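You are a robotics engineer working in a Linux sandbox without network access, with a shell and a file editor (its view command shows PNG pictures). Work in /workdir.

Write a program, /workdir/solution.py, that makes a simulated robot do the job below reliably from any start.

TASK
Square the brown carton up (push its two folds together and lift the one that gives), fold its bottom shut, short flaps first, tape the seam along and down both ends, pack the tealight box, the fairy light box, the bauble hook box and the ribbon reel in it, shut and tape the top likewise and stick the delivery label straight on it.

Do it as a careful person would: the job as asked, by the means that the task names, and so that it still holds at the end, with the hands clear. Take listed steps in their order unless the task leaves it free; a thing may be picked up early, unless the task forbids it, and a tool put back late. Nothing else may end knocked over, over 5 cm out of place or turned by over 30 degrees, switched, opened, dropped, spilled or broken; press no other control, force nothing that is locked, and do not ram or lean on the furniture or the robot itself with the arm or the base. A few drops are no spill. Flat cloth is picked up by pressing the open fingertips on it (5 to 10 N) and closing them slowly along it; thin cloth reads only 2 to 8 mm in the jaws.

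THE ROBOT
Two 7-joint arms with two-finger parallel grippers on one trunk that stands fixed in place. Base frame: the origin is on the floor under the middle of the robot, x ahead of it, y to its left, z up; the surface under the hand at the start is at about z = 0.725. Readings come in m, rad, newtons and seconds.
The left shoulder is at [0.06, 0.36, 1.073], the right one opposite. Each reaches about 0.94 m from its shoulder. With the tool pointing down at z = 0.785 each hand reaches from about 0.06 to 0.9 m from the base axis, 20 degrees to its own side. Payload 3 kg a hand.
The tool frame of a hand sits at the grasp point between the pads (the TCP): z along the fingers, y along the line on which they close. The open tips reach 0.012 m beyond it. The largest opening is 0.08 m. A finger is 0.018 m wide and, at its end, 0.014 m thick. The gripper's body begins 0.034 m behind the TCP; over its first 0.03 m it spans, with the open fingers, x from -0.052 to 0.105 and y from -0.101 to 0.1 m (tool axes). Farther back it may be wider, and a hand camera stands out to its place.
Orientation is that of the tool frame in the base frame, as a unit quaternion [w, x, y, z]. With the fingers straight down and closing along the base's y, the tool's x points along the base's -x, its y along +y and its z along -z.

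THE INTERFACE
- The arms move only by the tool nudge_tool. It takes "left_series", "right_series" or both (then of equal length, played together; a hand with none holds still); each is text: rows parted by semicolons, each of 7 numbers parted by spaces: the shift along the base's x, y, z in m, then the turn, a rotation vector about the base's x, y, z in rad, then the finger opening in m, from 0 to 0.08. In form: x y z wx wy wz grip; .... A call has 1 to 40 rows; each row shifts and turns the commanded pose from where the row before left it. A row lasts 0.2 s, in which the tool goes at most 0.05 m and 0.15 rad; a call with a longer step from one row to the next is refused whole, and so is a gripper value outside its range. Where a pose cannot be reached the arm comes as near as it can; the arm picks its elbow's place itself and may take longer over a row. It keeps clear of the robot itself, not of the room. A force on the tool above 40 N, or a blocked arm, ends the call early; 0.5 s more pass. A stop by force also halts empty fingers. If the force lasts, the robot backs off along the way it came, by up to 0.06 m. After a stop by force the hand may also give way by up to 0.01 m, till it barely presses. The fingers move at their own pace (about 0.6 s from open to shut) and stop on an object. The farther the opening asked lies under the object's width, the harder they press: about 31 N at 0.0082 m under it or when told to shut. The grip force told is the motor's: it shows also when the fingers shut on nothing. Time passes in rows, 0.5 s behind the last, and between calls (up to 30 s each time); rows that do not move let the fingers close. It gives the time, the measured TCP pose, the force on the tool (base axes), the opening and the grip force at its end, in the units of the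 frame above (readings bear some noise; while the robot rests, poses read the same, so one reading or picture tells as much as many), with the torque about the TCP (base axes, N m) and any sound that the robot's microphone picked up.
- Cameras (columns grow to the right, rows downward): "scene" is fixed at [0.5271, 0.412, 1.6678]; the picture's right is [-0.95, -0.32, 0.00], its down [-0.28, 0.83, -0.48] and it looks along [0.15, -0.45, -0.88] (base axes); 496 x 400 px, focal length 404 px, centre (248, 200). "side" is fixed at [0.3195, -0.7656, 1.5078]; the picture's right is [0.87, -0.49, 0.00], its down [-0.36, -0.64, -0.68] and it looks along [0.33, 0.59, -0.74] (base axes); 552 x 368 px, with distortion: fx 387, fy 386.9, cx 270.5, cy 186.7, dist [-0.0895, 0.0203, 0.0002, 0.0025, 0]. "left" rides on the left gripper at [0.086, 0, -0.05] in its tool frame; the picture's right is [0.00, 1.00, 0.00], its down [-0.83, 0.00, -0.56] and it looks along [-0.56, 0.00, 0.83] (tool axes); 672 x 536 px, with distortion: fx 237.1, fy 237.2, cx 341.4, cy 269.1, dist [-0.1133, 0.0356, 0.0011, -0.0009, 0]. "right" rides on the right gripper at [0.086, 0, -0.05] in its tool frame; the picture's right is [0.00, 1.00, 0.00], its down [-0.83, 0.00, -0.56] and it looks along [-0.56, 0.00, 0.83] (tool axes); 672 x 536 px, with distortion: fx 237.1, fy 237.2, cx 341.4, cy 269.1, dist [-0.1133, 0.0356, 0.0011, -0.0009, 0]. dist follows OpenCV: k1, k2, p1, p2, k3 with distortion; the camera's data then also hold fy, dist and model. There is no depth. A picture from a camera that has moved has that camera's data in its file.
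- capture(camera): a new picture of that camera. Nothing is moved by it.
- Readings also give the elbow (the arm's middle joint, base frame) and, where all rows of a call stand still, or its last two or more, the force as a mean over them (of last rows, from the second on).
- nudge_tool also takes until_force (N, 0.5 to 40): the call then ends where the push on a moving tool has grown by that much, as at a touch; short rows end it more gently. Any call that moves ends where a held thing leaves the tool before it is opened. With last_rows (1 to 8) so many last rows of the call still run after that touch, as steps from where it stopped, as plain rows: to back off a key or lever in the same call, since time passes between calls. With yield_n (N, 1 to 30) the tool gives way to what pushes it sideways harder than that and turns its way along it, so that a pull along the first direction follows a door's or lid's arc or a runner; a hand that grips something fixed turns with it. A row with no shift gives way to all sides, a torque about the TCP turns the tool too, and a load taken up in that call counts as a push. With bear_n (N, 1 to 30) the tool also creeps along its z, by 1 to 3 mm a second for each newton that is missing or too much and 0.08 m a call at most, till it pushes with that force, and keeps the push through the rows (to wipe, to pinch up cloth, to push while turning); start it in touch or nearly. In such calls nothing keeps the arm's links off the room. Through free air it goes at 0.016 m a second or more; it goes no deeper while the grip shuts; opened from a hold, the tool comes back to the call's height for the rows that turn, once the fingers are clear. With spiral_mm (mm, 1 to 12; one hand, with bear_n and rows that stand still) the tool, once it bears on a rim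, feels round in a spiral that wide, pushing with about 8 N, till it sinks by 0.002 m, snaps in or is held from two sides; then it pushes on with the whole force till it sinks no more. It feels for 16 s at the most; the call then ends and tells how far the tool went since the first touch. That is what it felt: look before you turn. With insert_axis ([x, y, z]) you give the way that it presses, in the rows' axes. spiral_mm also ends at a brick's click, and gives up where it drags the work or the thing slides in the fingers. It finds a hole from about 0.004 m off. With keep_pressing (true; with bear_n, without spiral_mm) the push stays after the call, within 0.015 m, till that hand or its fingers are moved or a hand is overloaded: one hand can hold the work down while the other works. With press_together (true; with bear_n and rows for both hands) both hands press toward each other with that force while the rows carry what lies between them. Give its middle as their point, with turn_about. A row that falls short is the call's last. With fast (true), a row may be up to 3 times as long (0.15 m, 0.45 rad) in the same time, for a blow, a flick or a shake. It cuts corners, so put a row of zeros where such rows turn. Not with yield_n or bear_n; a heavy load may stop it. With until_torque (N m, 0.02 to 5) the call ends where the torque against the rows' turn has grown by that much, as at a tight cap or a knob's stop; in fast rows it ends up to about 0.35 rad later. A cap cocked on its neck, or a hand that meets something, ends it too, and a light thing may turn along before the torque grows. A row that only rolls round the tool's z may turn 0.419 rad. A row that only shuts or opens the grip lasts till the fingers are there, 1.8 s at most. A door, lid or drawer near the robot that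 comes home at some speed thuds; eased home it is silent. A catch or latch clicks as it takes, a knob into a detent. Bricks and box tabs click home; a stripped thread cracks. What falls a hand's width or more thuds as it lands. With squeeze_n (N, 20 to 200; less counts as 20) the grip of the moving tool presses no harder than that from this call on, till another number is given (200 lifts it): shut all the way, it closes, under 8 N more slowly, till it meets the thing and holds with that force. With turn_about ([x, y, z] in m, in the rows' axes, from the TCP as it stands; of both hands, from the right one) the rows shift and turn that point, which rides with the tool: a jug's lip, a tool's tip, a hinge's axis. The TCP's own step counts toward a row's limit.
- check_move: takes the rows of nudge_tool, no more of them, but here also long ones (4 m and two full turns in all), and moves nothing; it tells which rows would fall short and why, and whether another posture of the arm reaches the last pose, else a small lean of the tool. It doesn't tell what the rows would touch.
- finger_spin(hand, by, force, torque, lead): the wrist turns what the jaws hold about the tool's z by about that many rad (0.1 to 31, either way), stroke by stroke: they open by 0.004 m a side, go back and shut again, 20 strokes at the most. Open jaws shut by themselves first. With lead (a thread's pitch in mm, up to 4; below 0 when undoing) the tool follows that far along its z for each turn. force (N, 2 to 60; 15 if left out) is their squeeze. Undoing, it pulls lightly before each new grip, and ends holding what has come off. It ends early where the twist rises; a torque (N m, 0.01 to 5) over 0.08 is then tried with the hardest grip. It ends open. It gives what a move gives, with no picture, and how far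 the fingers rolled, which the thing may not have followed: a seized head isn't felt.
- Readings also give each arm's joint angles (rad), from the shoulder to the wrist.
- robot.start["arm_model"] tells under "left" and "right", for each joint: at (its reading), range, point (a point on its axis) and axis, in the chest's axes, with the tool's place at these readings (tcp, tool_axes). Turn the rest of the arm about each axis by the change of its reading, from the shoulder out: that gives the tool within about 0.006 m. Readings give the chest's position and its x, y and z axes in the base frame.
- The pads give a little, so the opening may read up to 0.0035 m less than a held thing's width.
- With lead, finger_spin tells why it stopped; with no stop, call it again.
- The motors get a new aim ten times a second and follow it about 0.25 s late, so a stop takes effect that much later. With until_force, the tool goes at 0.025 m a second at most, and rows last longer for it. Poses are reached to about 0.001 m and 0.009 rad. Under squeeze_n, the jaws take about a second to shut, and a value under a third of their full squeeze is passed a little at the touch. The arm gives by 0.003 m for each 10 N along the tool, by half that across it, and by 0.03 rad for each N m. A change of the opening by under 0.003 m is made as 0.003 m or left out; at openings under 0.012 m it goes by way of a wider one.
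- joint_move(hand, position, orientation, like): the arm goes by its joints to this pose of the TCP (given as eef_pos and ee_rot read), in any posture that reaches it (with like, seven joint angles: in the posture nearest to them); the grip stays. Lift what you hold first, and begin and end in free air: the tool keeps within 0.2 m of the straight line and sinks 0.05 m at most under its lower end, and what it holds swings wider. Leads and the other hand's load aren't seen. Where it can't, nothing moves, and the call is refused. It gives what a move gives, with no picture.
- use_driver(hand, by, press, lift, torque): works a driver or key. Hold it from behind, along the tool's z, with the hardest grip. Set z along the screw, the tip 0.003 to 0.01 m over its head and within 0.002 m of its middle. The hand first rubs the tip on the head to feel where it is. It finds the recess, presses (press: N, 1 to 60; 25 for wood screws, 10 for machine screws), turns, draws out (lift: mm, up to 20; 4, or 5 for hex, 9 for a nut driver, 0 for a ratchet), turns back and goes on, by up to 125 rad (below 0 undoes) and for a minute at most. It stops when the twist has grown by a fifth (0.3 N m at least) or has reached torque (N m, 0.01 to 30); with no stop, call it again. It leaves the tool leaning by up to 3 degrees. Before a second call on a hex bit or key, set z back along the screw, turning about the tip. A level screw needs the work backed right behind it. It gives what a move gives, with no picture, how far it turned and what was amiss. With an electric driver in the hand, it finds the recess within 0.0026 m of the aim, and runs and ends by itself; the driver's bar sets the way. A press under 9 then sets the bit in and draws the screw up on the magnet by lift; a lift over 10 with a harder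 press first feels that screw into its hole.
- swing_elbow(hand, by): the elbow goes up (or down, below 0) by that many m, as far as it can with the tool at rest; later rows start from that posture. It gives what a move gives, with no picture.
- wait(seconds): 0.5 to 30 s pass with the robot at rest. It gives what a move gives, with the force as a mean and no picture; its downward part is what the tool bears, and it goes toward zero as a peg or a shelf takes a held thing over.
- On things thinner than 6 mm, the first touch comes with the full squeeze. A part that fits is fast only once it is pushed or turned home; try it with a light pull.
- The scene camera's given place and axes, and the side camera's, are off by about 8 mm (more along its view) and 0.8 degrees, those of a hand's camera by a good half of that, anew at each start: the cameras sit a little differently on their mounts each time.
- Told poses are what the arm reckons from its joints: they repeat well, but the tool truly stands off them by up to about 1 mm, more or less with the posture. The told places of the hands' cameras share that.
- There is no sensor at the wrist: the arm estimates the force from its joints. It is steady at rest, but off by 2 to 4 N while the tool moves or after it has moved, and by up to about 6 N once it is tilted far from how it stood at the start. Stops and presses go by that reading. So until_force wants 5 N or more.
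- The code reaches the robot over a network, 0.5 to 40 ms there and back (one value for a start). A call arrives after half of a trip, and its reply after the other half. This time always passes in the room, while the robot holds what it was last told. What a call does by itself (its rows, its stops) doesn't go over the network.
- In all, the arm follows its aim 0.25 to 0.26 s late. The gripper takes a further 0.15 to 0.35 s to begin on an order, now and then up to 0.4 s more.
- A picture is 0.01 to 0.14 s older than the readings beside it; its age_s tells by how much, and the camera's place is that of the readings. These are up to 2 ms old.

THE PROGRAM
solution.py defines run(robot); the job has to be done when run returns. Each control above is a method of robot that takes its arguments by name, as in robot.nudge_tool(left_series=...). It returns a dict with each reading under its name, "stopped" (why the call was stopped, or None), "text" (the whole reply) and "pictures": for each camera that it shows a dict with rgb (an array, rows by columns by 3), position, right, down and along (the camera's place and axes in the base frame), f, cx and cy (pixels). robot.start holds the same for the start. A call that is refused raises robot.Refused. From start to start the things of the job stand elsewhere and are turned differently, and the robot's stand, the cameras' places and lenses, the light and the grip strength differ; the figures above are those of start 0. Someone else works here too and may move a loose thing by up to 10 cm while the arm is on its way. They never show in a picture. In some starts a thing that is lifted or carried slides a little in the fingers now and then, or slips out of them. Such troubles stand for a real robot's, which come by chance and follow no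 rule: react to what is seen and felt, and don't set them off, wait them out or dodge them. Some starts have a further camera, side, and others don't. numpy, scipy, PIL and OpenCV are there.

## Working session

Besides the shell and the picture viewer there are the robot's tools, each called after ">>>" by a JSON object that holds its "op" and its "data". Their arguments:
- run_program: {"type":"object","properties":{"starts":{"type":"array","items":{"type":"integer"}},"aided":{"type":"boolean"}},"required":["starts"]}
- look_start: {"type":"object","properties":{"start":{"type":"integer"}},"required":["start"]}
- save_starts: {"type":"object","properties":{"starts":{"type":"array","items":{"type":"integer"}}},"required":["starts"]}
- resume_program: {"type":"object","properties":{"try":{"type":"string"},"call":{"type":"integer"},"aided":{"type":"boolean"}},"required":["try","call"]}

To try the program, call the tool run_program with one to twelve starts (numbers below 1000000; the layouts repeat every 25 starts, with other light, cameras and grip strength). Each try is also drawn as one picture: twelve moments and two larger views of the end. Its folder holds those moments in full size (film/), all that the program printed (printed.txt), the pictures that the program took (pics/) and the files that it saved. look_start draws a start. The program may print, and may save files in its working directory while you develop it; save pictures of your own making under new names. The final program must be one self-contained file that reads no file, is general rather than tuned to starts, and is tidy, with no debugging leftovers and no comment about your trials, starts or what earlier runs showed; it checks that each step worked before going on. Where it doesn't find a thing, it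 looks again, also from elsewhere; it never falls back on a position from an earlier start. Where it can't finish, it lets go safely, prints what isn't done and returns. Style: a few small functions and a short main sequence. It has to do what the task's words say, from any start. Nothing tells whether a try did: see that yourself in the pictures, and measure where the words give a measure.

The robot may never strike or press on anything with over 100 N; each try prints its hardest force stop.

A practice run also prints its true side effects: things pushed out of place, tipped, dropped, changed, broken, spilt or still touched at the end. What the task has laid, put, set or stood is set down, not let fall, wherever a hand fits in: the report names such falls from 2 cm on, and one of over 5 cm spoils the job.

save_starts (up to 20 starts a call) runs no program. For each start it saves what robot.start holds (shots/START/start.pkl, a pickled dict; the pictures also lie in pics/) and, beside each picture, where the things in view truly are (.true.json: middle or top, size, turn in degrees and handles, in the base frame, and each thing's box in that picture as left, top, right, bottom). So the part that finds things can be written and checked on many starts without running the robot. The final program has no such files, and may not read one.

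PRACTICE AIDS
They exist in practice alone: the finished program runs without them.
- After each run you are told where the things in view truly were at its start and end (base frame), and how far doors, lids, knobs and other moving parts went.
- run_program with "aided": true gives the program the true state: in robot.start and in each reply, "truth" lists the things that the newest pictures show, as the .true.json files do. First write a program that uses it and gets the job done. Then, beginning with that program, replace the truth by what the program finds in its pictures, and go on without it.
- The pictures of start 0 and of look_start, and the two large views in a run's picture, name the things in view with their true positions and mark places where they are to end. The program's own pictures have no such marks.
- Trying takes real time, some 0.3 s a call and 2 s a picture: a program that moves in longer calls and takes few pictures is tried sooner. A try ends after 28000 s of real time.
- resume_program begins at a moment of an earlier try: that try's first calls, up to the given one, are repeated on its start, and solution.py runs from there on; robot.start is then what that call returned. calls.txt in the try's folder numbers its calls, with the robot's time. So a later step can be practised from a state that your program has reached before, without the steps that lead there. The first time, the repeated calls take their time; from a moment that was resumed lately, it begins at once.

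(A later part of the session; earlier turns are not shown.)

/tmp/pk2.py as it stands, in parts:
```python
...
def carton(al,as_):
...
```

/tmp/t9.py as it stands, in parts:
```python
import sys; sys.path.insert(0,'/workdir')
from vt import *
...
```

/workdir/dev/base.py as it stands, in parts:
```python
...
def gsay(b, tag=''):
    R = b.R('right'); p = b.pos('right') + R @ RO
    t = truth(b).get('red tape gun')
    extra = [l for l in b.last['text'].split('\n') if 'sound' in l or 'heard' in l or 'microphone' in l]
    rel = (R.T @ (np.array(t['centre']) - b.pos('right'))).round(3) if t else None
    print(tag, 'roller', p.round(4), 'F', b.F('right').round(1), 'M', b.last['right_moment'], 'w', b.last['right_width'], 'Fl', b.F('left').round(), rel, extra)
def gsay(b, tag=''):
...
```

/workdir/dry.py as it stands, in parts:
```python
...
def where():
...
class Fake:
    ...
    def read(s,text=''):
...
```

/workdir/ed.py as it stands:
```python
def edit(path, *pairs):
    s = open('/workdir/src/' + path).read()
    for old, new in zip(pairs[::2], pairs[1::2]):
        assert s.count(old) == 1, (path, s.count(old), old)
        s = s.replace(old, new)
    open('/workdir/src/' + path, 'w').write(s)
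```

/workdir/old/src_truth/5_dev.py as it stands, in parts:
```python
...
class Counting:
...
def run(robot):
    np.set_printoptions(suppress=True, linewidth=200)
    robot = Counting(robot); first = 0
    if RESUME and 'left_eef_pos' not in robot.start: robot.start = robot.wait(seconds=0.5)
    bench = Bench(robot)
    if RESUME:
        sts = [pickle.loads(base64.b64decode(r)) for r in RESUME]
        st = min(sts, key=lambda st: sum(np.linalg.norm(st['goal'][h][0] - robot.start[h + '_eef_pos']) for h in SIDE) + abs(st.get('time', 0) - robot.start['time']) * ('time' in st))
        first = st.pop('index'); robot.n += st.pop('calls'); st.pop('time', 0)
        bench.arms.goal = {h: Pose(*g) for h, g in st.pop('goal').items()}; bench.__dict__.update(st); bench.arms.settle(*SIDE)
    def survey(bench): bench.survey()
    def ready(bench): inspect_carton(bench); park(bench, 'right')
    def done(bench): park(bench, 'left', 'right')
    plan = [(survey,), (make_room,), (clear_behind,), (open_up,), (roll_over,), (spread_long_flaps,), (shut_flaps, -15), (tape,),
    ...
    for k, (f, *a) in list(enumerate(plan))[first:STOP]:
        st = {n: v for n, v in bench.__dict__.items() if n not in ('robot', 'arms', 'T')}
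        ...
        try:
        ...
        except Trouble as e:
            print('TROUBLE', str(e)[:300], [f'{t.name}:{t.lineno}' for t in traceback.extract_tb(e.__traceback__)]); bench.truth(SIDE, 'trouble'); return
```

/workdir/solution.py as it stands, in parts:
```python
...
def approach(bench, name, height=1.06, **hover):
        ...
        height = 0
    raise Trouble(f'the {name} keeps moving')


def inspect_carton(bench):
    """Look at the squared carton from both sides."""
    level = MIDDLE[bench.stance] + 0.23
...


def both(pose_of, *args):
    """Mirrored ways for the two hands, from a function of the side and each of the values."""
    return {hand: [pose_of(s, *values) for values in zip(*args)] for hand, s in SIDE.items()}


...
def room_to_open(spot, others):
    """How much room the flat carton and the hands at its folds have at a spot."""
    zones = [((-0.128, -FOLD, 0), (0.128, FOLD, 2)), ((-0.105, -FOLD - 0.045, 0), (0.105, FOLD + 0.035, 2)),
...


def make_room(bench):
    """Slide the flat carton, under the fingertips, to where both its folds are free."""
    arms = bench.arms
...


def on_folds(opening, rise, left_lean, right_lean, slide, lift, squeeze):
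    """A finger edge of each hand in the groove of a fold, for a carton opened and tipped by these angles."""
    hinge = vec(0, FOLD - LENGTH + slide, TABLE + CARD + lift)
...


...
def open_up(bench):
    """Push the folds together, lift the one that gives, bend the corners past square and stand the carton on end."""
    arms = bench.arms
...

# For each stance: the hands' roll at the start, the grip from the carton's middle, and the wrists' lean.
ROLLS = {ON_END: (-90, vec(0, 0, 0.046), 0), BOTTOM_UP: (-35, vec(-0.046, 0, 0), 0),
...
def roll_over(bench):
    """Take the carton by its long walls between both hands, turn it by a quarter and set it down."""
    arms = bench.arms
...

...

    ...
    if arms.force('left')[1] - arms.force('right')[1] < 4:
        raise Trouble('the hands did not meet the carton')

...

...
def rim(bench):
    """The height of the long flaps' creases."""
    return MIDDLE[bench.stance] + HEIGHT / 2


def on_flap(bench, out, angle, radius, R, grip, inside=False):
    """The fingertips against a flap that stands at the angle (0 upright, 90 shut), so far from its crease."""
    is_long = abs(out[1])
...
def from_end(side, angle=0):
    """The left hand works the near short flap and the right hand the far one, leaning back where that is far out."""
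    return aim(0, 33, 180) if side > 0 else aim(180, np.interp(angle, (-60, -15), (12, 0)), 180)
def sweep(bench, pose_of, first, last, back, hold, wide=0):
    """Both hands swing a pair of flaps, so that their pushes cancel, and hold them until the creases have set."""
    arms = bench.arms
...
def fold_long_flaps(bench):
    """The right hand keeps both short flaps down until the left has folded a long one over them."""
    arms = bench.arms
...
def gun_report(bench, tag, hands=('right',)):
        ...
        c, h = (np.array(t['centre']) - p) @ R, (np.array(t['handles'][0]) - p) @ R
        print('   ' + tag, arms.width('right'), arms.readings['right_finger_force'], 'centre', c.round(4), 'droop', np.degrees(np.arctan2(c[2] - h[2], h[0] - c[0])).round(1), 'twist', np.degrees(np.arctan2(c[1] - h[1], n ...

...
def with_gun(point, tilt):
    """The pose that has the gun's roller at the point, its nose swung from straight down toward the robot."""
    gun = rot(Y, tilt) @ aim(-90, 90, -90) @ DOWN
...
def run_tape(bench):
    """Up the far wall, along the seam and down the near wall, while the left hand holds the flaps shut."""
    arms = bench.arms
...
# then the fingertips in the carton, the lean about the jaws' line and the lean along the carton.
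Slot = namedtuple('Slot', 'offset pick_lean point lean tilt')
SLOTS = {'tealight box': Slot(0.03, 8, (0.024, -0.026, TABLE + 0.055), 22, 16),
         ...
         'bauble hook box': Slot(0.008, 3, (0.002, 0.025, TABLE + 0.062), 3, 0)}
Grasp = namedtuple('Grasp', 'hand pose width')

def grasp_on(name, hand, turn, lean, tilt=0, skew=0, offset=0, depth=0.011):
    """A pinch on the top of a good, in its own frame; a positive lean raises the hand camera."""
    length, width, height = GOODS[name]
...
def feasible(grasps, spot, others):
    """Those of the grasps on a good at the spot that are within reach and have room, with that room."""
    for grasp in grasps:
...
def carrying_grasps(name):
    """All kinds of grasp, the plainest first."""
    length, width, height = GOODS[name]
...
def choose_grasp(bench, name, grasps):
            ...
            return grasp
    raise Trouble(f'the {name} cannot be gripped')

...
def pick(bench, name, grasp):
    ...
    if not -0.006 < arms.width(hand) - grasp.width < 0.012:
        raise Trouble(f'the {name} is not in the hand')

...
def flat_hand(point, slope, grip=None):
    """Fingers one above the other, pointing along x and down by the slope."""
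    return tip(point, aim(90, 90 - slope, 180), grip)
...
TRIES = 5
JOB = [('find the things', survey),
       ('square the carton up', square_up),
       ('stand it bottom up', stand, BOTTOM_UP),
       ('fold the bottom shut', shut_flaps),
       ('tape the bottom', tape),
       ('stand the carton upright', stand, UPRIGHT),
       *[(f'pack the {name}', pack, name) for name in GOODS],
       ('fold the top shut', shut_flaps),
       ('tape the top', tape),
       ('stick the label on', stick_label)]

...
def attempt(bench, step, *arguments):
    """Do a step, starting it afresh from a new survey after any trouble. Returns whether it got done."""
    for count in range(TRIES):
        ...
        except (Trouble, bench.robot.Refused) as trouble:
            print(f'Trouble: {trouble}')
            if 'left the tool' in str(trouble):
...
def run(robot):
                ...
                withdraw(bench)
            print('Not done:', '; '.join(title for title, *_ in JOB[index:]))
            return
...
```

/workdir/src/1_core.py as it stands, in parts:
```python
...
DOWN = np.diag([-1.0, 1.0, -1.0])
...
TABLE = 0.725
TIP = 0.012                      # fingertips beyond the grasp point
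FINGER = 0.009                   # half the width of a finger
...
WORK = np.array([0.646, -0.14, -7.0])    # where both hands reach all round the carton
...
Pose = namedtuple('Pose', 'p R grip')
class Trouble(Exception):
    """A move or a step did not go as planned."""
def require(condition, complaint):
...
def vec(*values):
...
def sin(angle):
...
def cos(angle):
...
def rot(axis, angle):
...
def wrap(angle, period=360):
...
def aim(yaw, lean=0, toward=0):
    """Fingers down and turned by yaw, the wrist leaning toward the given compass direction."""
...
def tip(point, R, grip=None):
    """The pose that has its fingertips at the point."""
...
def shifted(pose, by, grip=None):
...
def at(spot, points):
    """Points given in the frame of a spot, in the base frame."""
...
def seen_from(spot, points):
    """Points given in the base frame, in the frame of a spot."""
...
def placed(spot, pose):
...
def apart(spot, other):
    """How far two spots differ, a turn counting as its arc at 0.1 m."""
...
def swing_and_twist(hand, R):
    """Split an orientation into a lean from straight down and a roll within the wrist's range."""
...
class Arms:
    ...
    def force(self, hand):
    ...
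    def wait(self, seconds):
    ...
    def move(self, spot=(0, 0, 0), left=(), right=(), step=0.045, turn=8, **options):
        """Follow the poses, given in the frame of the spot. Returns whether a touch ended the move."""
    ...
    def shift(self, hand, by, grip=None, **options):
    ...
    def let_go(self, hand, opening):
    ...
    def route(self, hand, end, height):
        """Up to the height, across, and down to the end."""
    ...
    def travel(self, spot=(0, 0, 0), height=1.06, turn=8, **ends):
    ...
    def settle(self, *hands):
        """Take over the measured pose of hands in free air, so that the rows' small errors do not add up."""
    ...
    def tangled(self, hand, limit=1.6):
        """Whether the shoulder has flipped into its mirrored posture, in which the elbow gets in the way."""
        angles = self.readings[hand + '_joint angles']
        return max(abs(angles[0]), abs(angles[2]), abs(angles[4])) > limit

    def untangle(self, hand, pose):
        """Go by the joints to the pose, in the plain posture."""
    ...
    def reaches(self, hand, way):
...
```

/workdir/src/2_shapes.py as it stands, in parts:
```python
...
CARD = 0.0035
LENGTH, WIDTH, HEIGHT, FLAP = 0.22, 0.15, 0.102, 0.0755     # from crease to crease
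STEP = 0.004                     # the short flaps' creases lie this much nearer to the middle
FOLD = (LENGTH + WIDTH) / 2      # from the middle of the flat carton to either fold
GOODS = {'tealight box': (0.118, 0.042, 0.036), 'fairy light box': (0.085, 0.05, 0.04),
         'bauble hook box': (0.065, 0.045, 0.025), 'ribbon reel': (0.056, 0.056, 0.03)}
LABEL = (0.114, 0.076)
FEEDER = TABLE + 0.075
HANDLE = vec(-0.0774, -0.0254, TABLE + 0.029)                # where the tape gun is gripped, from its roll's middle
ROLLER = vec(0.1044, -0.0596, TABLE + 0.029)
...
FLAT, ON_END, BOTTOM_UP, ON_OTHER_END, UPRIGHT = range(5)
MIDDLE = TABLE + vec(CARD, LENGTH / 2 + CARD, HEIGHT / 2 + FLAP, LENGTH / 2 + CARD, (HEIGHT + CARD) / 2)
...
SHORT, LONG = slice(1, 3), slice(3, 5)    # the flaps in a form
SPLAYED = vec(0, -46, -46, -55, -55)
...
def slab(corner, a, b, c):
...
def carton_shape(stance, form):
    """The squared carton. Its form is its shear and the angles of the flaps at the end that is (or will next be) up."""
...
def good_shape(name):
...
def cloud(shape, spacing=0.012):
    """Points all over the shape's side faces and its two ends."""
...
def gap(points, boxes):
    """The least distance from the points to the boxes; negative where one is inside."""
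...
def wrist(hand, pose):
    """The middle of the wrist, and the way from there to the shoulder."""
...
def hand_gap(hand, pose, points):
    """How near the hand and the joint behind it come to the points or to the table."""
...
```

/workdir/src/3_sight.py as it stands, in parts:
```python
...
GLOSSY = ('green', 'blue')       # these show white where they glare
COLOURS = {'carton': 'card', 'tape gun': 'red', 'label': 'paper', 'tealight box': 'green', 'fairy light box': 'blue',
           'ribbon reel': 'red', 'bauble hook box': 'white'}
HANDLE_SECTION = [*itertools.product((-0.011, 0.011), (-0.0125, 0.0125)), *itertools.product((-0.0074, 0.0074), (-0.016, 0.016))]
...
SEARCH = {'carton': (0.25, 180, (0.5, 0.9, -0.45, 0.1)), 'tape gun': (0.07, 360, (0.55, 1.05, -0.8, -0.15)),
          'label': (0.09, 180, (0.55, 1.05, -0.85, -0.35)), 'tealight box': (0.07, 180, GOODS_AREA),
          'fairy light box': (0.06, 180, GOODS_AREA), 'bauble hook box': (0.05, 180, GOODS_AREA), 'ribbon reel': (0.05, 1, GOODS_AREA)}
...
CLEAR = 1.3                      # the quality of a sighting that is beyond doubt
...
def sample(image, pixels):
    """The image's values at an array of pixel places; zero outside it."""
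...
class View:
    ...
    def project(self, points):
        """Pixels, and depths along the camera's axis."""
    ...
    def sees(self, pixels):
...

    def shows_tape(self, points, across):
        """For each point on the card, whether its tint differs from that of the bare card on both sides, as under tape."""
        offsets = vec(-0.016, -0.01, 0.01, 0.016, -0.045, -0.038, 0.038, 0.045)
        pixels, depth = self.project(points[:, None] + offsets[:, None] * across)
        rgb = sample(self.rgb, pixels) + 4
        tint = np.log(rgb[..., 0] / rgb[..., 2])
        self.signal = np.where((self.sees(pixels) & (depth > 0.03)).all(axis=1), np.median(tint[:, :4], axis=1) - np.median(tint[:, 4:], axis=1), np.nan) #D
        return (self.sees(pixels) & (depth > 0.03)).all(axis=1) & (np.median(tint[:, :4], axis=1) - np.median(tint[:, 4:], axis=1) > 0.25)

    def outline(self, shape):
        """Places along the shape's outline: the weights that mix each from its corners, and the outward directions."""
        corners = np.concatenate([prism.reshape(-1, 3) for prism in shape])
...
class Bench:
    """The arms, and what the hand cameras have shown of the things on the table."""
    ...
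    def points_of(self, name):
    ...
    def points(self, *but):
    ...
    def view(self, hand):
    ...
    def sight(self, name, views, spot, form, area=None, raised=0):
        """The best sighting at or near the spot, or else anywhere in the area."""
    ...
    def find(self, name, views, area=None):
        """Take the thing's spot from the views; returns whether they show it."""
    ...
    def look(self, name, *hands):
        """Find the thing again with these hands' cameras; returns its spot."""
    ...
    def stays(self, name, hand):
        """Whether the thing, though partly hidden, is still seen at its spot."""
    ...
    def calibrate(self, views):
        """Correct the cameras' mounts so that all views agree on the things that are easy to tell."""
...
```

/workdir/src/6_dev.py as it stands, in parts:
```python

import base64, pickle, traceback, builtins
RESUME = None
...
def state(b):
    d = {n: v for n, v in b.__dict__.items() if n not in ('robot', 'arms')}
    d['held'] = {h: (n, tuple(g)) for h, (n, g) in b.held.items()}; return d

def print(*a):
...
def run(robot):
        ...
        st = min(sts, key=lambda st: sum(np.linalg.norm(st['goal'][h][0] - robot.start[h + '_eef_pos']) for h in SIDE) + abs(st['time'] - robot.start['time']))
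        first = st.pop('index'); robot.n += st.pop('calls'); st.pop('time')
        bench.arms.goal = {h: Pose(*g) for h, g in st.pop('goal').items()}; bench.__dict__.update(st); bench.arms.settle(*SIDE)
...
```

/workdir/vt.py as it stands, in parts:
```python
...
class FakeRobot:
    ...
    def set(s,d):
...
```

View /tmp/m.png

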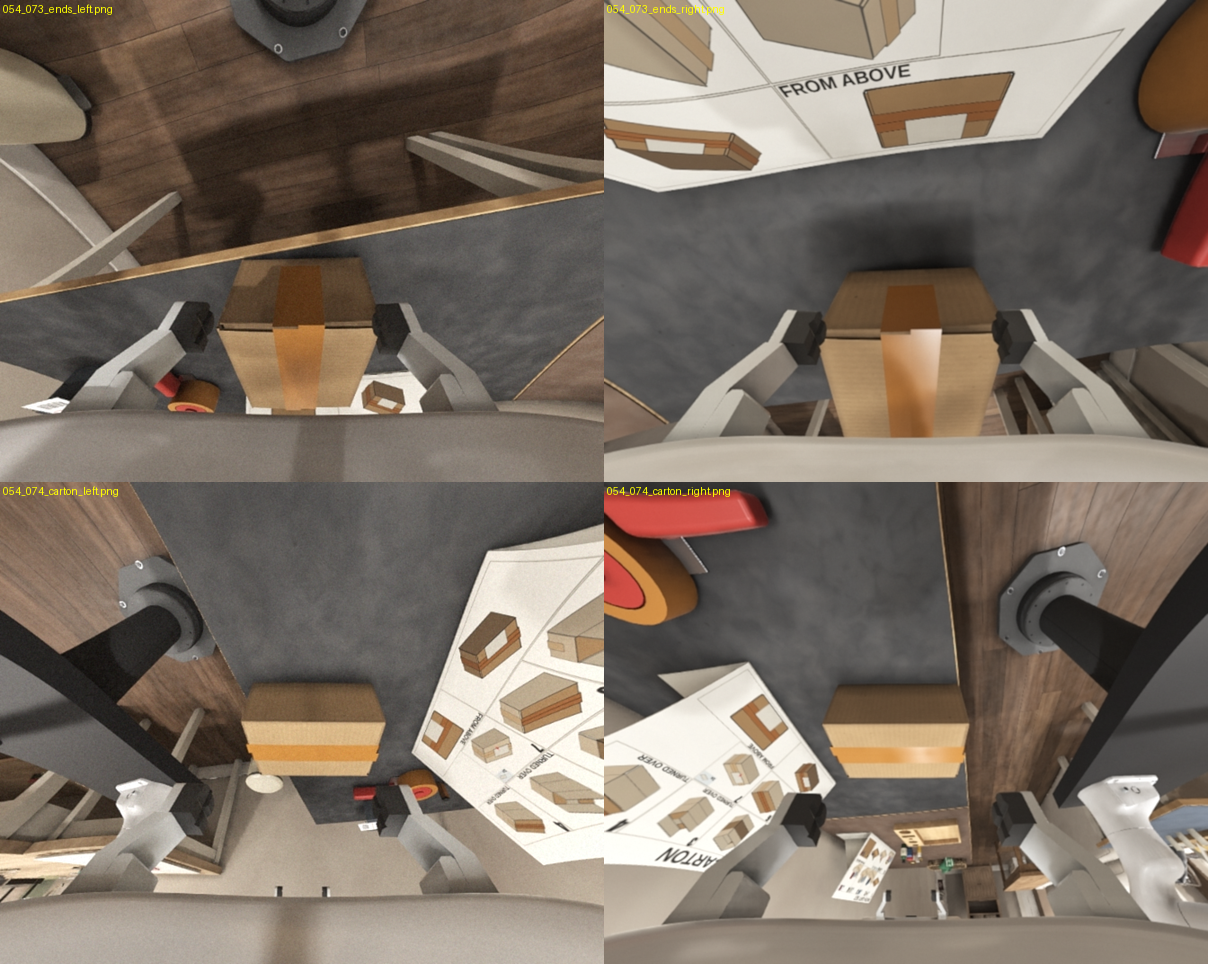

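```bash
cd /workdir; cat > /tmp/e2.py <<'EOF'
import sys; sys.path.insert(0, '/workdir')
from ed import edit
s = open('/workdir/src/3_sight.py').read()
a, b = s.index('    def shows_tape'), s.index('    def outline')
edit('3_sight.py', s[a:b], '''    def shows_tape(self, points, across):
        """For each point on the card, whether a strip through it looks unlike the bare card on both sides."""
        offsets = vec(-0.016, -0.01, 0.01, 0.016, -0.045, -0.038, 0.038, 0.045)
        pixels, depth = self.project(points[:, None] + offsets[:, None] * across)
        tone = np.log(sample(self.rgb, pixels) + 4)
        change = np.median(tone[:, :4], axis=1) - np.median(tone[:, 4:], axis=1)
        self.signal = np.where((self.sees(pixels) & (depth > 0.03)).all(axis=1), np.maximum(change[:, 0] - change[:, 2], change.min(axis=1)), np.nan) #D
        tinted, glaring = change[:, 0] - change[:, 2] > 0.2, change.min(axis=1) > 0.2
        return (self.sees(pixels) & (depth > 0.03)).all(axis=1) & (tinted | glaring)

''')
EOF
python3 /tmp/e2.py; python3 /tmp/t9.py | grep seam
cat > src/4_steps.py <<'EOF'
# ---------------------------------------------------------------- looking round

# Places (x, y, z, yaw, lean) of the left hand, which the right hand mirrors; the second round is for what is still missing.
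SURVEY = [[(0.56, 0.2, 1.08, 0, 0), (0.62, 0.12, 1.04, -70, 0), (0.56, 0.07, 1.02, 50, 10), (0.66, 0.09, 1.04, -150, 18)],
          [(0.68, 0.3, 1.06, -90, 0), (0.7, 0.1, 1.06, 0, 10), (0.5, 0.12, 1.06, 0, 0)]]


def both(pose_of, *args):
    """Mirrored ways for the two hands, from a function of the side and each of the values."""
    return {hand: [pose_of(s, *values) for values in zip(*args)] for hand, s in SIDE.items()}


def park(bench, *hands):
    """Bring the hands to their places beside the work, with the arms in the plain posture."""
    arms = bench.arms
    rest = {hand: Pose(vec(0.64, -0.04 + 0.46 * SIDE[hand], 1.06), DOWN, 0.08) for hand in hands}
    try:
        arms.travel(**rest)
    except Trouble:
        if min(arms.goal[hand].p[2] for hand in hands) < 1.0:
            raise
    for hand in hands:
        if arms.tangled(hand, 0.8) or np.linalg.norm(arms.goal[hand].p - rest[hand].p) > 0.01:
            print('   untangle', hand, arms.readings[hand + '_joint angles']) #D
            arms.untangle(hand, rest[hand])


def form_in(stance):
    """The form of a carton that has just come into the stance."""
    return vec(15 * (stance == ON_END), 0, 0, 0, 0)


def find_stance(bench, views):
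    """After a turn that went wrong, the carton may be a quarter further on or back."""
    options = []
    for stance, form in [(bench.stance, bench.form)] + [(s, form_in(s)) for s in (bench.stance + 1, bench.stance - 1)]:
        if FLAT <= stance <= UPRIGHT:
            bench.stance, bench.form = stance, form
            options.append((bench.sight('carton', views, None, form, SEARCH['carton'][2]).quality - 0.2 * bool(options), stance, form))
    _, bench.stance, bench.form = max(options, key=lambda option: option[0])


def survey(bench):
    """Look over the table from several places and find all that is on it."""
    missing = [name for name in COLOURS if name not in bench.stowed and name not in [held for held, _ in bench.arms.held.values()]]
    views = []
    for places in SURVEY:
        for x, y, z, yaw, lean in places:
            bench.arms.move(**{hand: [Pose(vec(x, s * (y + 0.12) - 0.12, z), aim(s * yaw, lean, 180), 0.08)] for hand, s in SIDE.items()})
            views += [bench.view(hand) for hand in SIDE]
        if not bench.spot:
            bench.calibrate(views)
        elif 'carton' in missing:
            find_stance(bench, views)
        missing = [name for name in missing if not bench.find(name, views, SEARCH[name][2])]
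        if not missing:
            break
    for name in missing:
        print(f'The {name} is not to be seen on the table.')
        if name != 'carton':
            bench.spot.pop(name, None)
    require('carton' not in missing, 'the carton is not found')


def approach(bench, name, height=1.06, **hover):
    """Bring the hands to poses near the thing and look, until it is seen to have stayed as it was."""
    require(name in bench.spot, f'the {name} is not found')
    for _ in range(4):
        spot, form = bench.spot[name], bench.form
        bench.arms.travel(spot, height, **hover)
        moved = apart(spot, bench.look(name, *hover))
        require(abs(bench.form - form).max() < 25, 'the carton or a flap does not stand as it should')
        if moved < 0.012:
            return bench.spot[name]
        require(name not in GOODS, f'the {name} has been moved')
        height = 0
    raise Trouble(f'the {name} keeps moving')


def inspect_carton(bench):
    """Look at the squared carton from both sides."""
    level = MIDDLE[bench.stance] + 0.23
    return approach(bench, 'carton', **{hand: tip((-0.02, 0.21 * s, level), aim(-90 * s, 12, 90 * s), 0.08)
                                        for hand, s in SIDE.items()})


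# ---------------------------------------------------------------- squaring the carton

def room_to_open(spot, others):
    """How much room the flat carton and the hands at its folds have at a spot."""
    zones = [((-0.128, -FOLD, 0), (0.128, FOLD, 2)), ((-0.105, -FOLD - 0.045, 0), (0.105, FOLD + 0.035, 2)),
             ((-0.02, -FOLD - 0.085, 0), (0.02, FOLD + 0.04, 2))]
    return gap(seen_from(spot, others), zones)


def slide_flat(bench, goal):
    arms = bench.arms
    press = tip((0, -0.035, TABLE + 0.025), DOWN, 0.08)
    spot = approach(bench, 'carton', 0.95, right=shifted(press, 0.18 * Z))
    arms.move(spot, right=[press])
    arms.shift('right', -0.025 * Z, until_force=6)
    press.p[2] = arms.goal['right'].p[2]
    arms.move(spot + 1.05 * (goal - spot), right=[press], step=0.008, turn=2, bear_n=8)
    arms.shift('right', 0.22 * Z)
    bench.spot['carton'] = goal
    bench.look('carton', 'right')


def make_room(bench):
    """Slide the flat carton, under the fingertips, to where both its folds are free."""
    offsets = itertools.product((-0.005, 0.015), np.arange(-0.08, 0.1, 0.01), range(-12, 13, 4))
    spots = [WORK * (1, 1, 0) + offset for offset in offsets]
    for _ in range(8):
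        here, others = bench.spot['carton'], bench.points('carton')
        goal = max(spots, key=lambda spot: min(room_to_open(spot, others), 0.03) - 0.05 * apart(spot, WORK))
        room = room_to_open(goal, others)
        print('   room', round(room, 3), goal, here.round(3), round(room_to_open(here, others), 3)) #D
        if room < 0.012:
            nearest = min(GOODS.keys() & bench.spot, key=lambda name: room_to_open(goal, bench.points_of(name)))
            require(move_aside(bench, nearest, 0.16), f'the {nearest} cannot be moved out of the way')
        elif apart(here, goal) < 0.04 and room_to_open(here, others) > min(room, 0.02) - 0.01:
            return
        else:
            slide_flat(bench, goal)
    raise Trouble('there is no room to open the carton')


def on_folds(opening, rise, left_lean, right_lean, slide, lift, squeeze):
    """A finger edge of each hand in the groove of a fold, for a carton opened and tipped by these angles."""
    hinge = vec(0, FOLD - LENGTH + slide, TABLE + CARD + lift)
    left = hinge + LENGTH * vec(0, cos(rise), sin(rise)) + 0.0007 * max(0, cos(opening)) * Z
    right = hinge + WIDTH * vec(0, -cos(opening - rise), sin(opening - rise))
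    right -= vec(0, 0.001 * sin(opening), 0.0025 * max(0, cos(opening)))
    inward = squeeze * (right - left) / np.linalg.norm(right - left)
    poses = []
    for point, R in ((left + inward, aim(90, left_lean, 90)), (right - inward, aim(-90, right_lean, -90))):
        poses.append(tip(point - FINGER * R[:, 0], R, 0.05))
    return poses


def follow_folds(arms, keys, first_spot, last_spot):
    """Carry the carton between its folds through the keys, each being the arguments of on_folds."""
    ways = []
    for share in np.linspace(0, 1, 5 * len(keys) - 4)[1:]:
        key = [np.interp(share, np.linspace(0, 1, len(keys)), column) for column in zip(*keys)]
        ways.append([placed(first_spot + share * (last_spot - first_spot), pose) for pose in on_folds(*key)])
    arms.move(left=[left for left, _ in ways], right=[right for _, right in ways], step=0.01, turn=3)


def feel_table(arms, hand):
    """Touch the table with the finger's edge; returns how far that stands off its told height."""
    arms.shift(hand, -0.016 * Z, until_force=6, step=0.002)
    p, R, _ = arms.goal[hand]
    arms.shift(hand, 0.002 * Z)
    return np.clip(p[2] + TIP * R[2, 2] - FINGER * abs(R[2, 0]) - TABLE - 0.0002, -0.002, 0.002) * Z


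def open_up(bench):
    """Push the folds together, lift the one that gives, bend the corners past square and stand the carton on end."""
    arms = bench.arms
    left, right = on_folds(2, 0, 10, 15, 0, 0, -0.007)
    spot = approach(bench, 'carton', 0.95, left=shifted(left, 0.13 * Z), right=shifted(right, 0.13 * Z))
    arms.move(spot, left=[shifted(left, 0.008 * Z)], right=[shifted(right, 0.008 * Z)], step=0.03)
    errors = [feel_table(arms, hand) for hand in SIDE]
    print('   table', errors) #D
    for opening, squeeze in ((2, -0.007), (2, 0.006), (6, 0.006), (6, 0.011), (10, 0.009), (15, 0.005)):
        left, right = map(shifted, on_folds(opening, 0, 10, 15, 0, 0, squeeze), errors)
        arms.move(spot, left=[left], right=[right], step=0.003)
        print('   open', opening, arms.force('left'), arms.force('right')) #D
    raised, bent = (35, 0, 15, 15, 0, 0.045, 0.002), (135, 43, 80, 32, -0.04, 0.008, 0.002)
    follow_folds(arms, [(15, 0, 10, 15, 0, 0, 0.005), (35, 0, 15, 15, 0, 0.008, 0.002), raised], spot, spot)
    print('   raised', arms.force('left'), arms.force('right')) #D
    goal = vec(*at(WORK, 0.0365 * Y)[:2], WORK[2])
    follow_folds(arms, [raised, (55, 0, 37, 15, -0.02, 0.045, 0.002), (85, 14, 55, 21, -0.04, 0.03, 0.002),
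                        (110, 25, 73, 25, -0.04, 0.015, 0.002), bent], spot, goal)
    arms.wait(20)
    print('   bent', arms.force('left'), arms.force('right')) #D
    follow_folds(arms, [bent, (115, 62, 45, 48, 0, 0.008, 0.002), (100, 74, 25, 58, 0.03, 0.003, 0.002),
                        (90, 78, 15, 58, 0.04, 0.0005, 0.002), (84, 76, 15, 56, 0.04, 0.0005, 0.002)], goal, goal)
    left, right = arms.goal['left'], arms.goal['right']
    arms.move(left=[shifted(left, vec(0, 0.02, 0.03))], right=[shifted(right, vec(0, -0.025, 0.02))], step=0.01)
    arms.move(left=[shifted(left, vec(0, 0.08, 0.06))], right=[shifted(right, vec(0, -0.06, 0.13))])
    check_turn(bench)


def check_turn(bench):
    """See that the carton stands at the work place in its next stance."""
    bench.stance += 1
    bench.spot['carton'], bench.form = WORK, form_in(bench.stance)
    inspect_carton(bench)


def square_up(bench):
    if bench.stance == FLAT:
        make_room(bench)
        fetch_goods(bench)
        open_up(bench)


# For each stance: the hands' roll at the start, the grip from the carton's middle, and the wrists' lean.
ROLLS = {ON_END: (-90, vec(0, 0, 0.046), 0), BOTTOM_UP: (-35, vec(-0.046, 0, 0), 0),
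         ON_OTHER_END: (-90, vec(-0.026, 0, 0.038), 12)}


def roll_over(bench):
    """Take the carton by its long walls between both hands, turn it by a quarter and set it down."""
    arms = bench.arms
    start, offset, lean = ROLLS[bench.stance]
    hold = -0.008 if lean else -0.006
    first = MIDDLE[bench.stance] * Z + offset
    last = MIDDLE[bench.stance + 1] * Z + rot(Y, 90) @ offset

    def clasp(side, point, turned, spare):
        reach = WIDTH / 2 + CARD + FINGER * sin(lean) + spare
        return tip(point + side * reach * Y, rot(Y, start + turned) @ aim(90 * side, 90 - lean, 90 * side), 0.08 if lean else 0.06)

    def swing(side, share):
        """The light carton turns in the air; with only its top flaps open it tips close over the table."""
        height = (first[2] - TABLE) * cos(90 * share) + (last[2] - TABLE) * sin(90 * share) + 0.015 if lean else 0.225
        point = vec(first[0] + share * (last[0] - first[0]), 0, TABLE + height)
        return placed(spot + share * (WORK - spot), clasp(side, point, 90 * share, hold))

    spot = approach(bench, 'carton', **{hand: clasp(s, first + 0.06 * Z, 0, 0.08) for hand, s in SIDE.items()})
    arms.move(spot, **both(clasp, [first], [0], [0.025]))
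    arms.move(spot, **both(clasp, [first], [0], [hold]), step=0.005)
    print('   clasp', lean, hold, arms.force('left'), arms.force('right')) #D
    require(arms.force('left')[1] - arms.force('right')[1] > 4, 'the hands did not meet the carton')
    arms.move(**both(swing, np.linspace(0, 1, 17)), step=0.02)
    print('   turned', arms.force('left'), arms.force('right'), arms.heard); arms.heard = '' #D
    arms.move(WORK, **both(clasp, [last + 0.015 * Z], [90], [hold]), step=0.02)
    arms.move(WORK, **both(clasp, [last - 0.0005 * Z] * 2, [90, 90], [hold, 0.015]), step=0.005)
    arms.move(WORK, **both(clasp, [last + 0.03 * Z], [90], [0.07]))
    check_turn(bench)


def stand(bench, stance):
    square_up(bench)
    while bench.stance < stance:
        roll_over(bench)
    require(bench.stance == stance, 'the carton has turned too far')


# ---------------------------------------------------------------- flaps

def rim(bench):
    """The height of the long flaps' creases."""
    return MIDDLE[bench.stance] + HEIGHT / 2


def on_flap(bench, out, angle, radius, R, grip, inside=False):
    """The fingertips against a flap that stands at the angle (0 upright, 90 shut), so far from its crease."""
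    is_long = abs(out[1])
    crease = out * (WIDTH if is_long else LENGTH) / 2 + (rim(bench) - (0 if is_long else STEP)) * Z
    face = (out * cos(angle) + Z * sin(angle)) * (-1 if inside else 1)
    along = Z * cos(angle) - out * sin(angle)
    bulk = FINGER * abs(face @ R[:, 0]) + (0.012 + grip / 2) * abs(face @ R[:, 1])
    if not inside:
        overhang = max(0, face @ R[:, 2]) / max(0.3, -along @ R[:, 2]) if angle < 0 else 0
        bulk += CARD / 2 + (FLAP - radius) * overhang
    return tip(crease + radius * along + bulk * face, R, grip)


def from_side(side, lean):
    return aim(-90 * side, lean, 90 * side)


def from_end(side, angle=0):
    """The left hand works the near short flap and the right hand the far one, leaning back where that is far out."""
    return aim(0, 33, 180) if side > 0 else aim(180, np.interp(angle, (-60, -15), (12, 0)), 180)


def expect_flaps(bench, flaps, angles):
    bench.form = bench.form.copy()
    bench.form[flaps] = angles


def sweep(bench, pose_of, first, last, back, hold, wide=0):
    """Both hands swing a pair of flaps, so that their pushes cancel, and hold them until the creases have set."""
    arms = bench.arms
    start = {hand: shifted(pose_of(s, first), -s * wide * X) for hand, s in SIDE.items()}
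    spot = approach(bench, 'carton', **{hand: shifted(pose, 0.1 * Z) for hand, pose in start.items()})
    arms.move(spot, **{hand: [pose] for hand, pose in start.items()}, step=0.03)
    arms.move(spot, **both(pose_of, np.linspace(first, last, 18)), step=0.012)
    print('   swept', arms.force('left'), arms.force('right')) #D
    arms.wait(hold)
    arms.move(spot, **both(pose_of, np.linspace(last, back, 6)[1:]), step=0.02)
    arms.move(**{hand: [shifted(arms.goal[hand], vec(0, y * s, 0.09)) for y in (0, 0.09)] for hand, s in SIDE.items()})


def spread_long_flaps(bench):
    def push(side, angle):
        radius, lean = np.interp(angle, (-100, -60, 0), (0.047, 0.051, 0.066)), np.interp(angle, (-35, 9), (14, 23))
        return on_flap(bench, side * Y, angle, radius, from_side(side, lean), 0.04, True)

    if bench.form[LONG].max() > -30:
        sweep(bench, push, 9, -100, -35, 3)
        expect_flaps(bench, LONG, SPLAYED[LONG])


def spread_short_flaps(bench):
    def push(side, angle):
        R = aim(0, np.interp(angle, (-50, 0), (22, 33)), 180) if side > 0 else from_end(side)
        return on_flap(bench, -side * X, angle, np.interp(angle, (-85, 0), (0.05, 0.066)), R, 0, True)

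    if bench.form[SHORT].max() > -25:
        sweep(bench, push, 12, -85, -25, 5)
        expect_flaps(bench, SHORT, SPLAYED[SHORT])


def open_flaps(bench):
    """Bend the top flaps outward, out of the packing hand's way."""
    spread_long_flaps(bench)
    spread_short_flaps(bench)
    inspect_carton(bench)


def fold_short_flaps(bench):
    def push(side, angle):
        return on_flap(bench, -side * X, angle, np.interp(angle, (20, 115), (0.058, 0.045)), from_end(side, angle), 0)

    splayed = bench.form[SHORT].min() < -12
    sweep(bench, push, -58 if splayed else -15, 108, 35, 15, 0.025 * splayed)
    expect_flaps(bench, SHORT, 62)
    inspect_carton(bench)


def fold_long_flaps(bench):
    """The right hand keeps both short flaps down until the left has folded a long one over them."""
    arms = bench.arms

    def push(side, angle, lean=45):
        return on_flap(bench, side * Y, angle, np.interp(angle, (30, 90), (0.059, 0.045)), from_side(side, lean), 0.05)

    def beside(side):
        return [shifted(push(side, -62), vec(0, 0.05 * side, 0.06)), shifted(push(side, -62), vec(0, 0.02 * side, -0.004))]

    hold = tip((0, -0.045, rim(bench) - 0.002), aim(90), 0.08)
    spot = approach(bench, 'carton', left=shifted(beside(1)[0], 0.06 * Z), right=shifted(hold, 0.12 * Z))
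    arms.move(spot, right=[shifted(hold, 0.055 * Z)], left=beside(1))
    arms.move(spot, right=[hold], step=0.01)
    print('   hold', arms.force('right')) #D
    arms.move(spot, left=[push(1, angle) for angle in range(-62, 59, 6)], step=0.01)
    arms.move(spot, right=[shifted(hold, 0.1 * Z), shifted(beside(-1)[0], 0.06 * Z), *beside(-1)])
    arms.move(spot, left=[push(1, angle, np.interp(angle, (58, 90), (45, 8))) for angle in range(62, 91, 4)], step=0.01)
    arms.shift('left', -0.004 * Z, step=0.003)
    print('   A down', arms.force('left')) #D
    arms.move(spot, right=[push(-1, angle) for angle in range(-62, 95, 6)], step=0.01)
    arms.wait(8)
    arms.move(spot, **both(lambda s, angle: push(s, angle, 8 if s > 0 else 45), range(90, 19, -10)), step=0.012)
    arms.move(**{hand: [shifted(arms.goal[hand], vec(0, 0.06 * s, 0.08))] for hand, s in SIDE.items()})
    expect_flaps(bench, slice(1, 5), (89, 89, 48, 48))
    inspect_carton(bench)


def shut_flaps(bench):
    """Short flaps first; the long ones are spread beforehand, as the hands need their room."""
    if bench.form[SHORT].min() < 40:
        spread_long_flaps(bench)
        fold_short_flaps(bench)
    if bench.form[LONG].min() < 25:
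        fold_long_flaps(bench)


# ---------------------------------------------------------------- tape

# The hand leans back until the handle's tail all but rests against it, so that the nose cannot droop.
GUN_GRASP = Pose(HANDLE, aim(0, 20, 180), 0.05)


def with_gun(point, tilt):
    """The pose that has the gun's roller at the point, its nose swung from straight down toward the robot."""
    gun = rot(Y, tilt) @ aim(-90, 90, -90) @ DOWN
    return Pose(np.asarray(point, float) - gun @ (ROLLER - HANDLE), gun @ GUN_GRASP.R, None)


def take_gun(bench):
    arms = bench.arms
    spot = approach(bench, 'tape gun', right=shifted(GUN_GRASP._replace(R=DOWN), 0.14 * Z))
    arms.move(spot, right=[shifted(GUN_GRASP, 0.05 * Z), shifted(GUN_GRASP, 0.01 * Z)], step=0.03)
    arms.move(spot, right=[GUN_GRASP], step=0.004)
    require(bench.stays('tape gun', 'right'), 'the tape gun has been moved')
    if bench.home is None:
        bench.home = spot
    arms.hold('right', 'tape gun', GUN_GRASP, 200)
    arms.shift('right', 0.02 * Z, step=0.01)
    print('   gun', arms.width('right'), arms.readings['right_finger_force']) #D
    require(0.018 < arms.width('right') < 0.026, 'the tape gun is not well in the hand')
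    arms.shift('right', 0.18 * Z, step=0.03)


def put_gun_back(bench):
    arms = bench.arms
    if arms.goal['right'].R[2, 2] > -0.8:
        arms.shift('right', (rim(bench) + 0.26 - arms.goal['right'].p[2]) * Z, turn=6)
        arms.move(WORK, right=[with_gun((-0.03, -0.3, rim(bench) + 0.03), 0)], turn=6)
    arms.move(bench.home, right=[shifted(GUN_GRASP, 0.22 * Z), shifted(GUN_GRASP, 0.03 * Z)], turn=6)
    arms.move(bench.home, right=[shifted(GUN_GRASP, 0.0005 * Z)], step=0.005)
    arms.let_go('right', 0.05)
    arms.shift('right', 0.15 * Z)
    bench.spot['tape gun'] = bench.home
    bench.look('tape gun', 'right')


def tidy_gun(bench):
    """Make sure that the gun lies where it was taken from."""
    if bench.home is not None:
        require('tape gun' in bench.spot, 'the tape gun is not found')
        if apart(bench.spot['tape gun'], bench.home) > 0.03:
            take_gun(bench)
            put_gun_back(bench)
        require(apart(bench.spot['tape gun'], bench.home) <= 0.03, 'the tape gun is not in its place')
        bench.home = None


def run_tape(bench):
    """Up the far wall, along the seam and down the near wall, while the left hand holds the flaps shut."""
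    arms = bench.arms
    top, end = rim(bench) + CARD / 2, LENGTH / 2 + CARD
    R = aim(0, 12, 180)

    def press(angle):
        radius = np.interp(angle, (35, 90), (0.058, 0.05))
        half = WIDTH / 2 - radius * sin(angle) + CARD / 2 * cos(angle)
        return tip((-0.058, 0, rim(bench) + radius * cos(angle) + CARD / 2 * sin(angle)), R, min(0.08, 2 * half))

    def roll(step, *path):
        arms.move(spot, right=[with_gun((x, 0, top + z), tilt) for x, z, tilt in path], step=step)
        print('   roll', np.round(path[-1], 3), arms.force('right'), arms.readings['right_moment'][1], arms.width('right'), arms.heard); arms.heard = '' #D

    arms.move(bench.spot['carton'], right=[with_gun((end + 0.02, -0.26, top + 0.05), 10)], turn=6)
    arms.settle('right')
    spot = approach(bench, 'carton', left=shifted(press(35), 0.07 * Z))
    arms.move(spot, left=[press(35)])
    arms.move(spot, left=[press(angle) for angle in range(40, 91, 5)], step=0.006)
    arms.shift('left', -0.01 * Z, step=0.003)
    print('   pressed', arms.force('left')) #D
    arms.move(spot, right=[with_gun((end + 0.035, y, top + z), 10) for y, z in ((-0.12, 0.045), (0, 0.025), (0, -0.047))])
    roll(0.004, (end + 0.016, -0.047, 10), (end + 0.003, -0.043, 10), (end - 0.004, 0, 10))
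    roll(0.004, (end - 0.005, 0.012, 10), (end - 0.012, 0.016, 6), (end - 0.04, 0.008, -4))
    steady = tip((0.02, 0.054, top - 0.006), from_side(1, 25), 0.07)
    arms.move(spot, left=[shifted(press(90), 0.05 * Z), tip((-0.05, 0.22, top + 0.09), R), shifted(steady, vec(0, 0.15, 0.08)),
                          shifted(steady, 0.06 * Z), shifted(steady, 0.018 * Z)])
    arms.move(spot, left=[steady], step=0.004)
    print('   steady', arms.force('left')) #D
    roll(0.008, (0, 0.0075, -6), (0.008 - end, 0.0075, -6))
    roll(0.004, (-end, 0.012, -6), (-end - 0.006, 0.013, -30), (-end - 0.013, 0.007, -62), (-end - 0.013, 0.001, -62))
    roll(0.004, (-end - 0.003, -0.002, -62), (-end + 0.001, -0.033, -62))
    roll(0.005, (-end - 0.005, -0.042, -42), (-end - 0.009, -0.044, -30))
    roll(0.005, (-end - 0.05, -0.044, -30))
    arms.move(spot, left=[shifted(steady, 0.1 * Z)])
    expect_flaps(bench, slice(1, 5), 90)
    park(bench, 'left')


def is_taped(bench):
    """Whether the flaps lie shut and the tape is seen all along the seam and on both end walls."""
    if bench.form[LONG].min() < 75:
        return False
    spot, top, end = inspect_carton(bench), rim(bench) + CARD / 2, LENGTH / 2 + CARD
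    sides = [bench.view(hand) for hand in SIDE]
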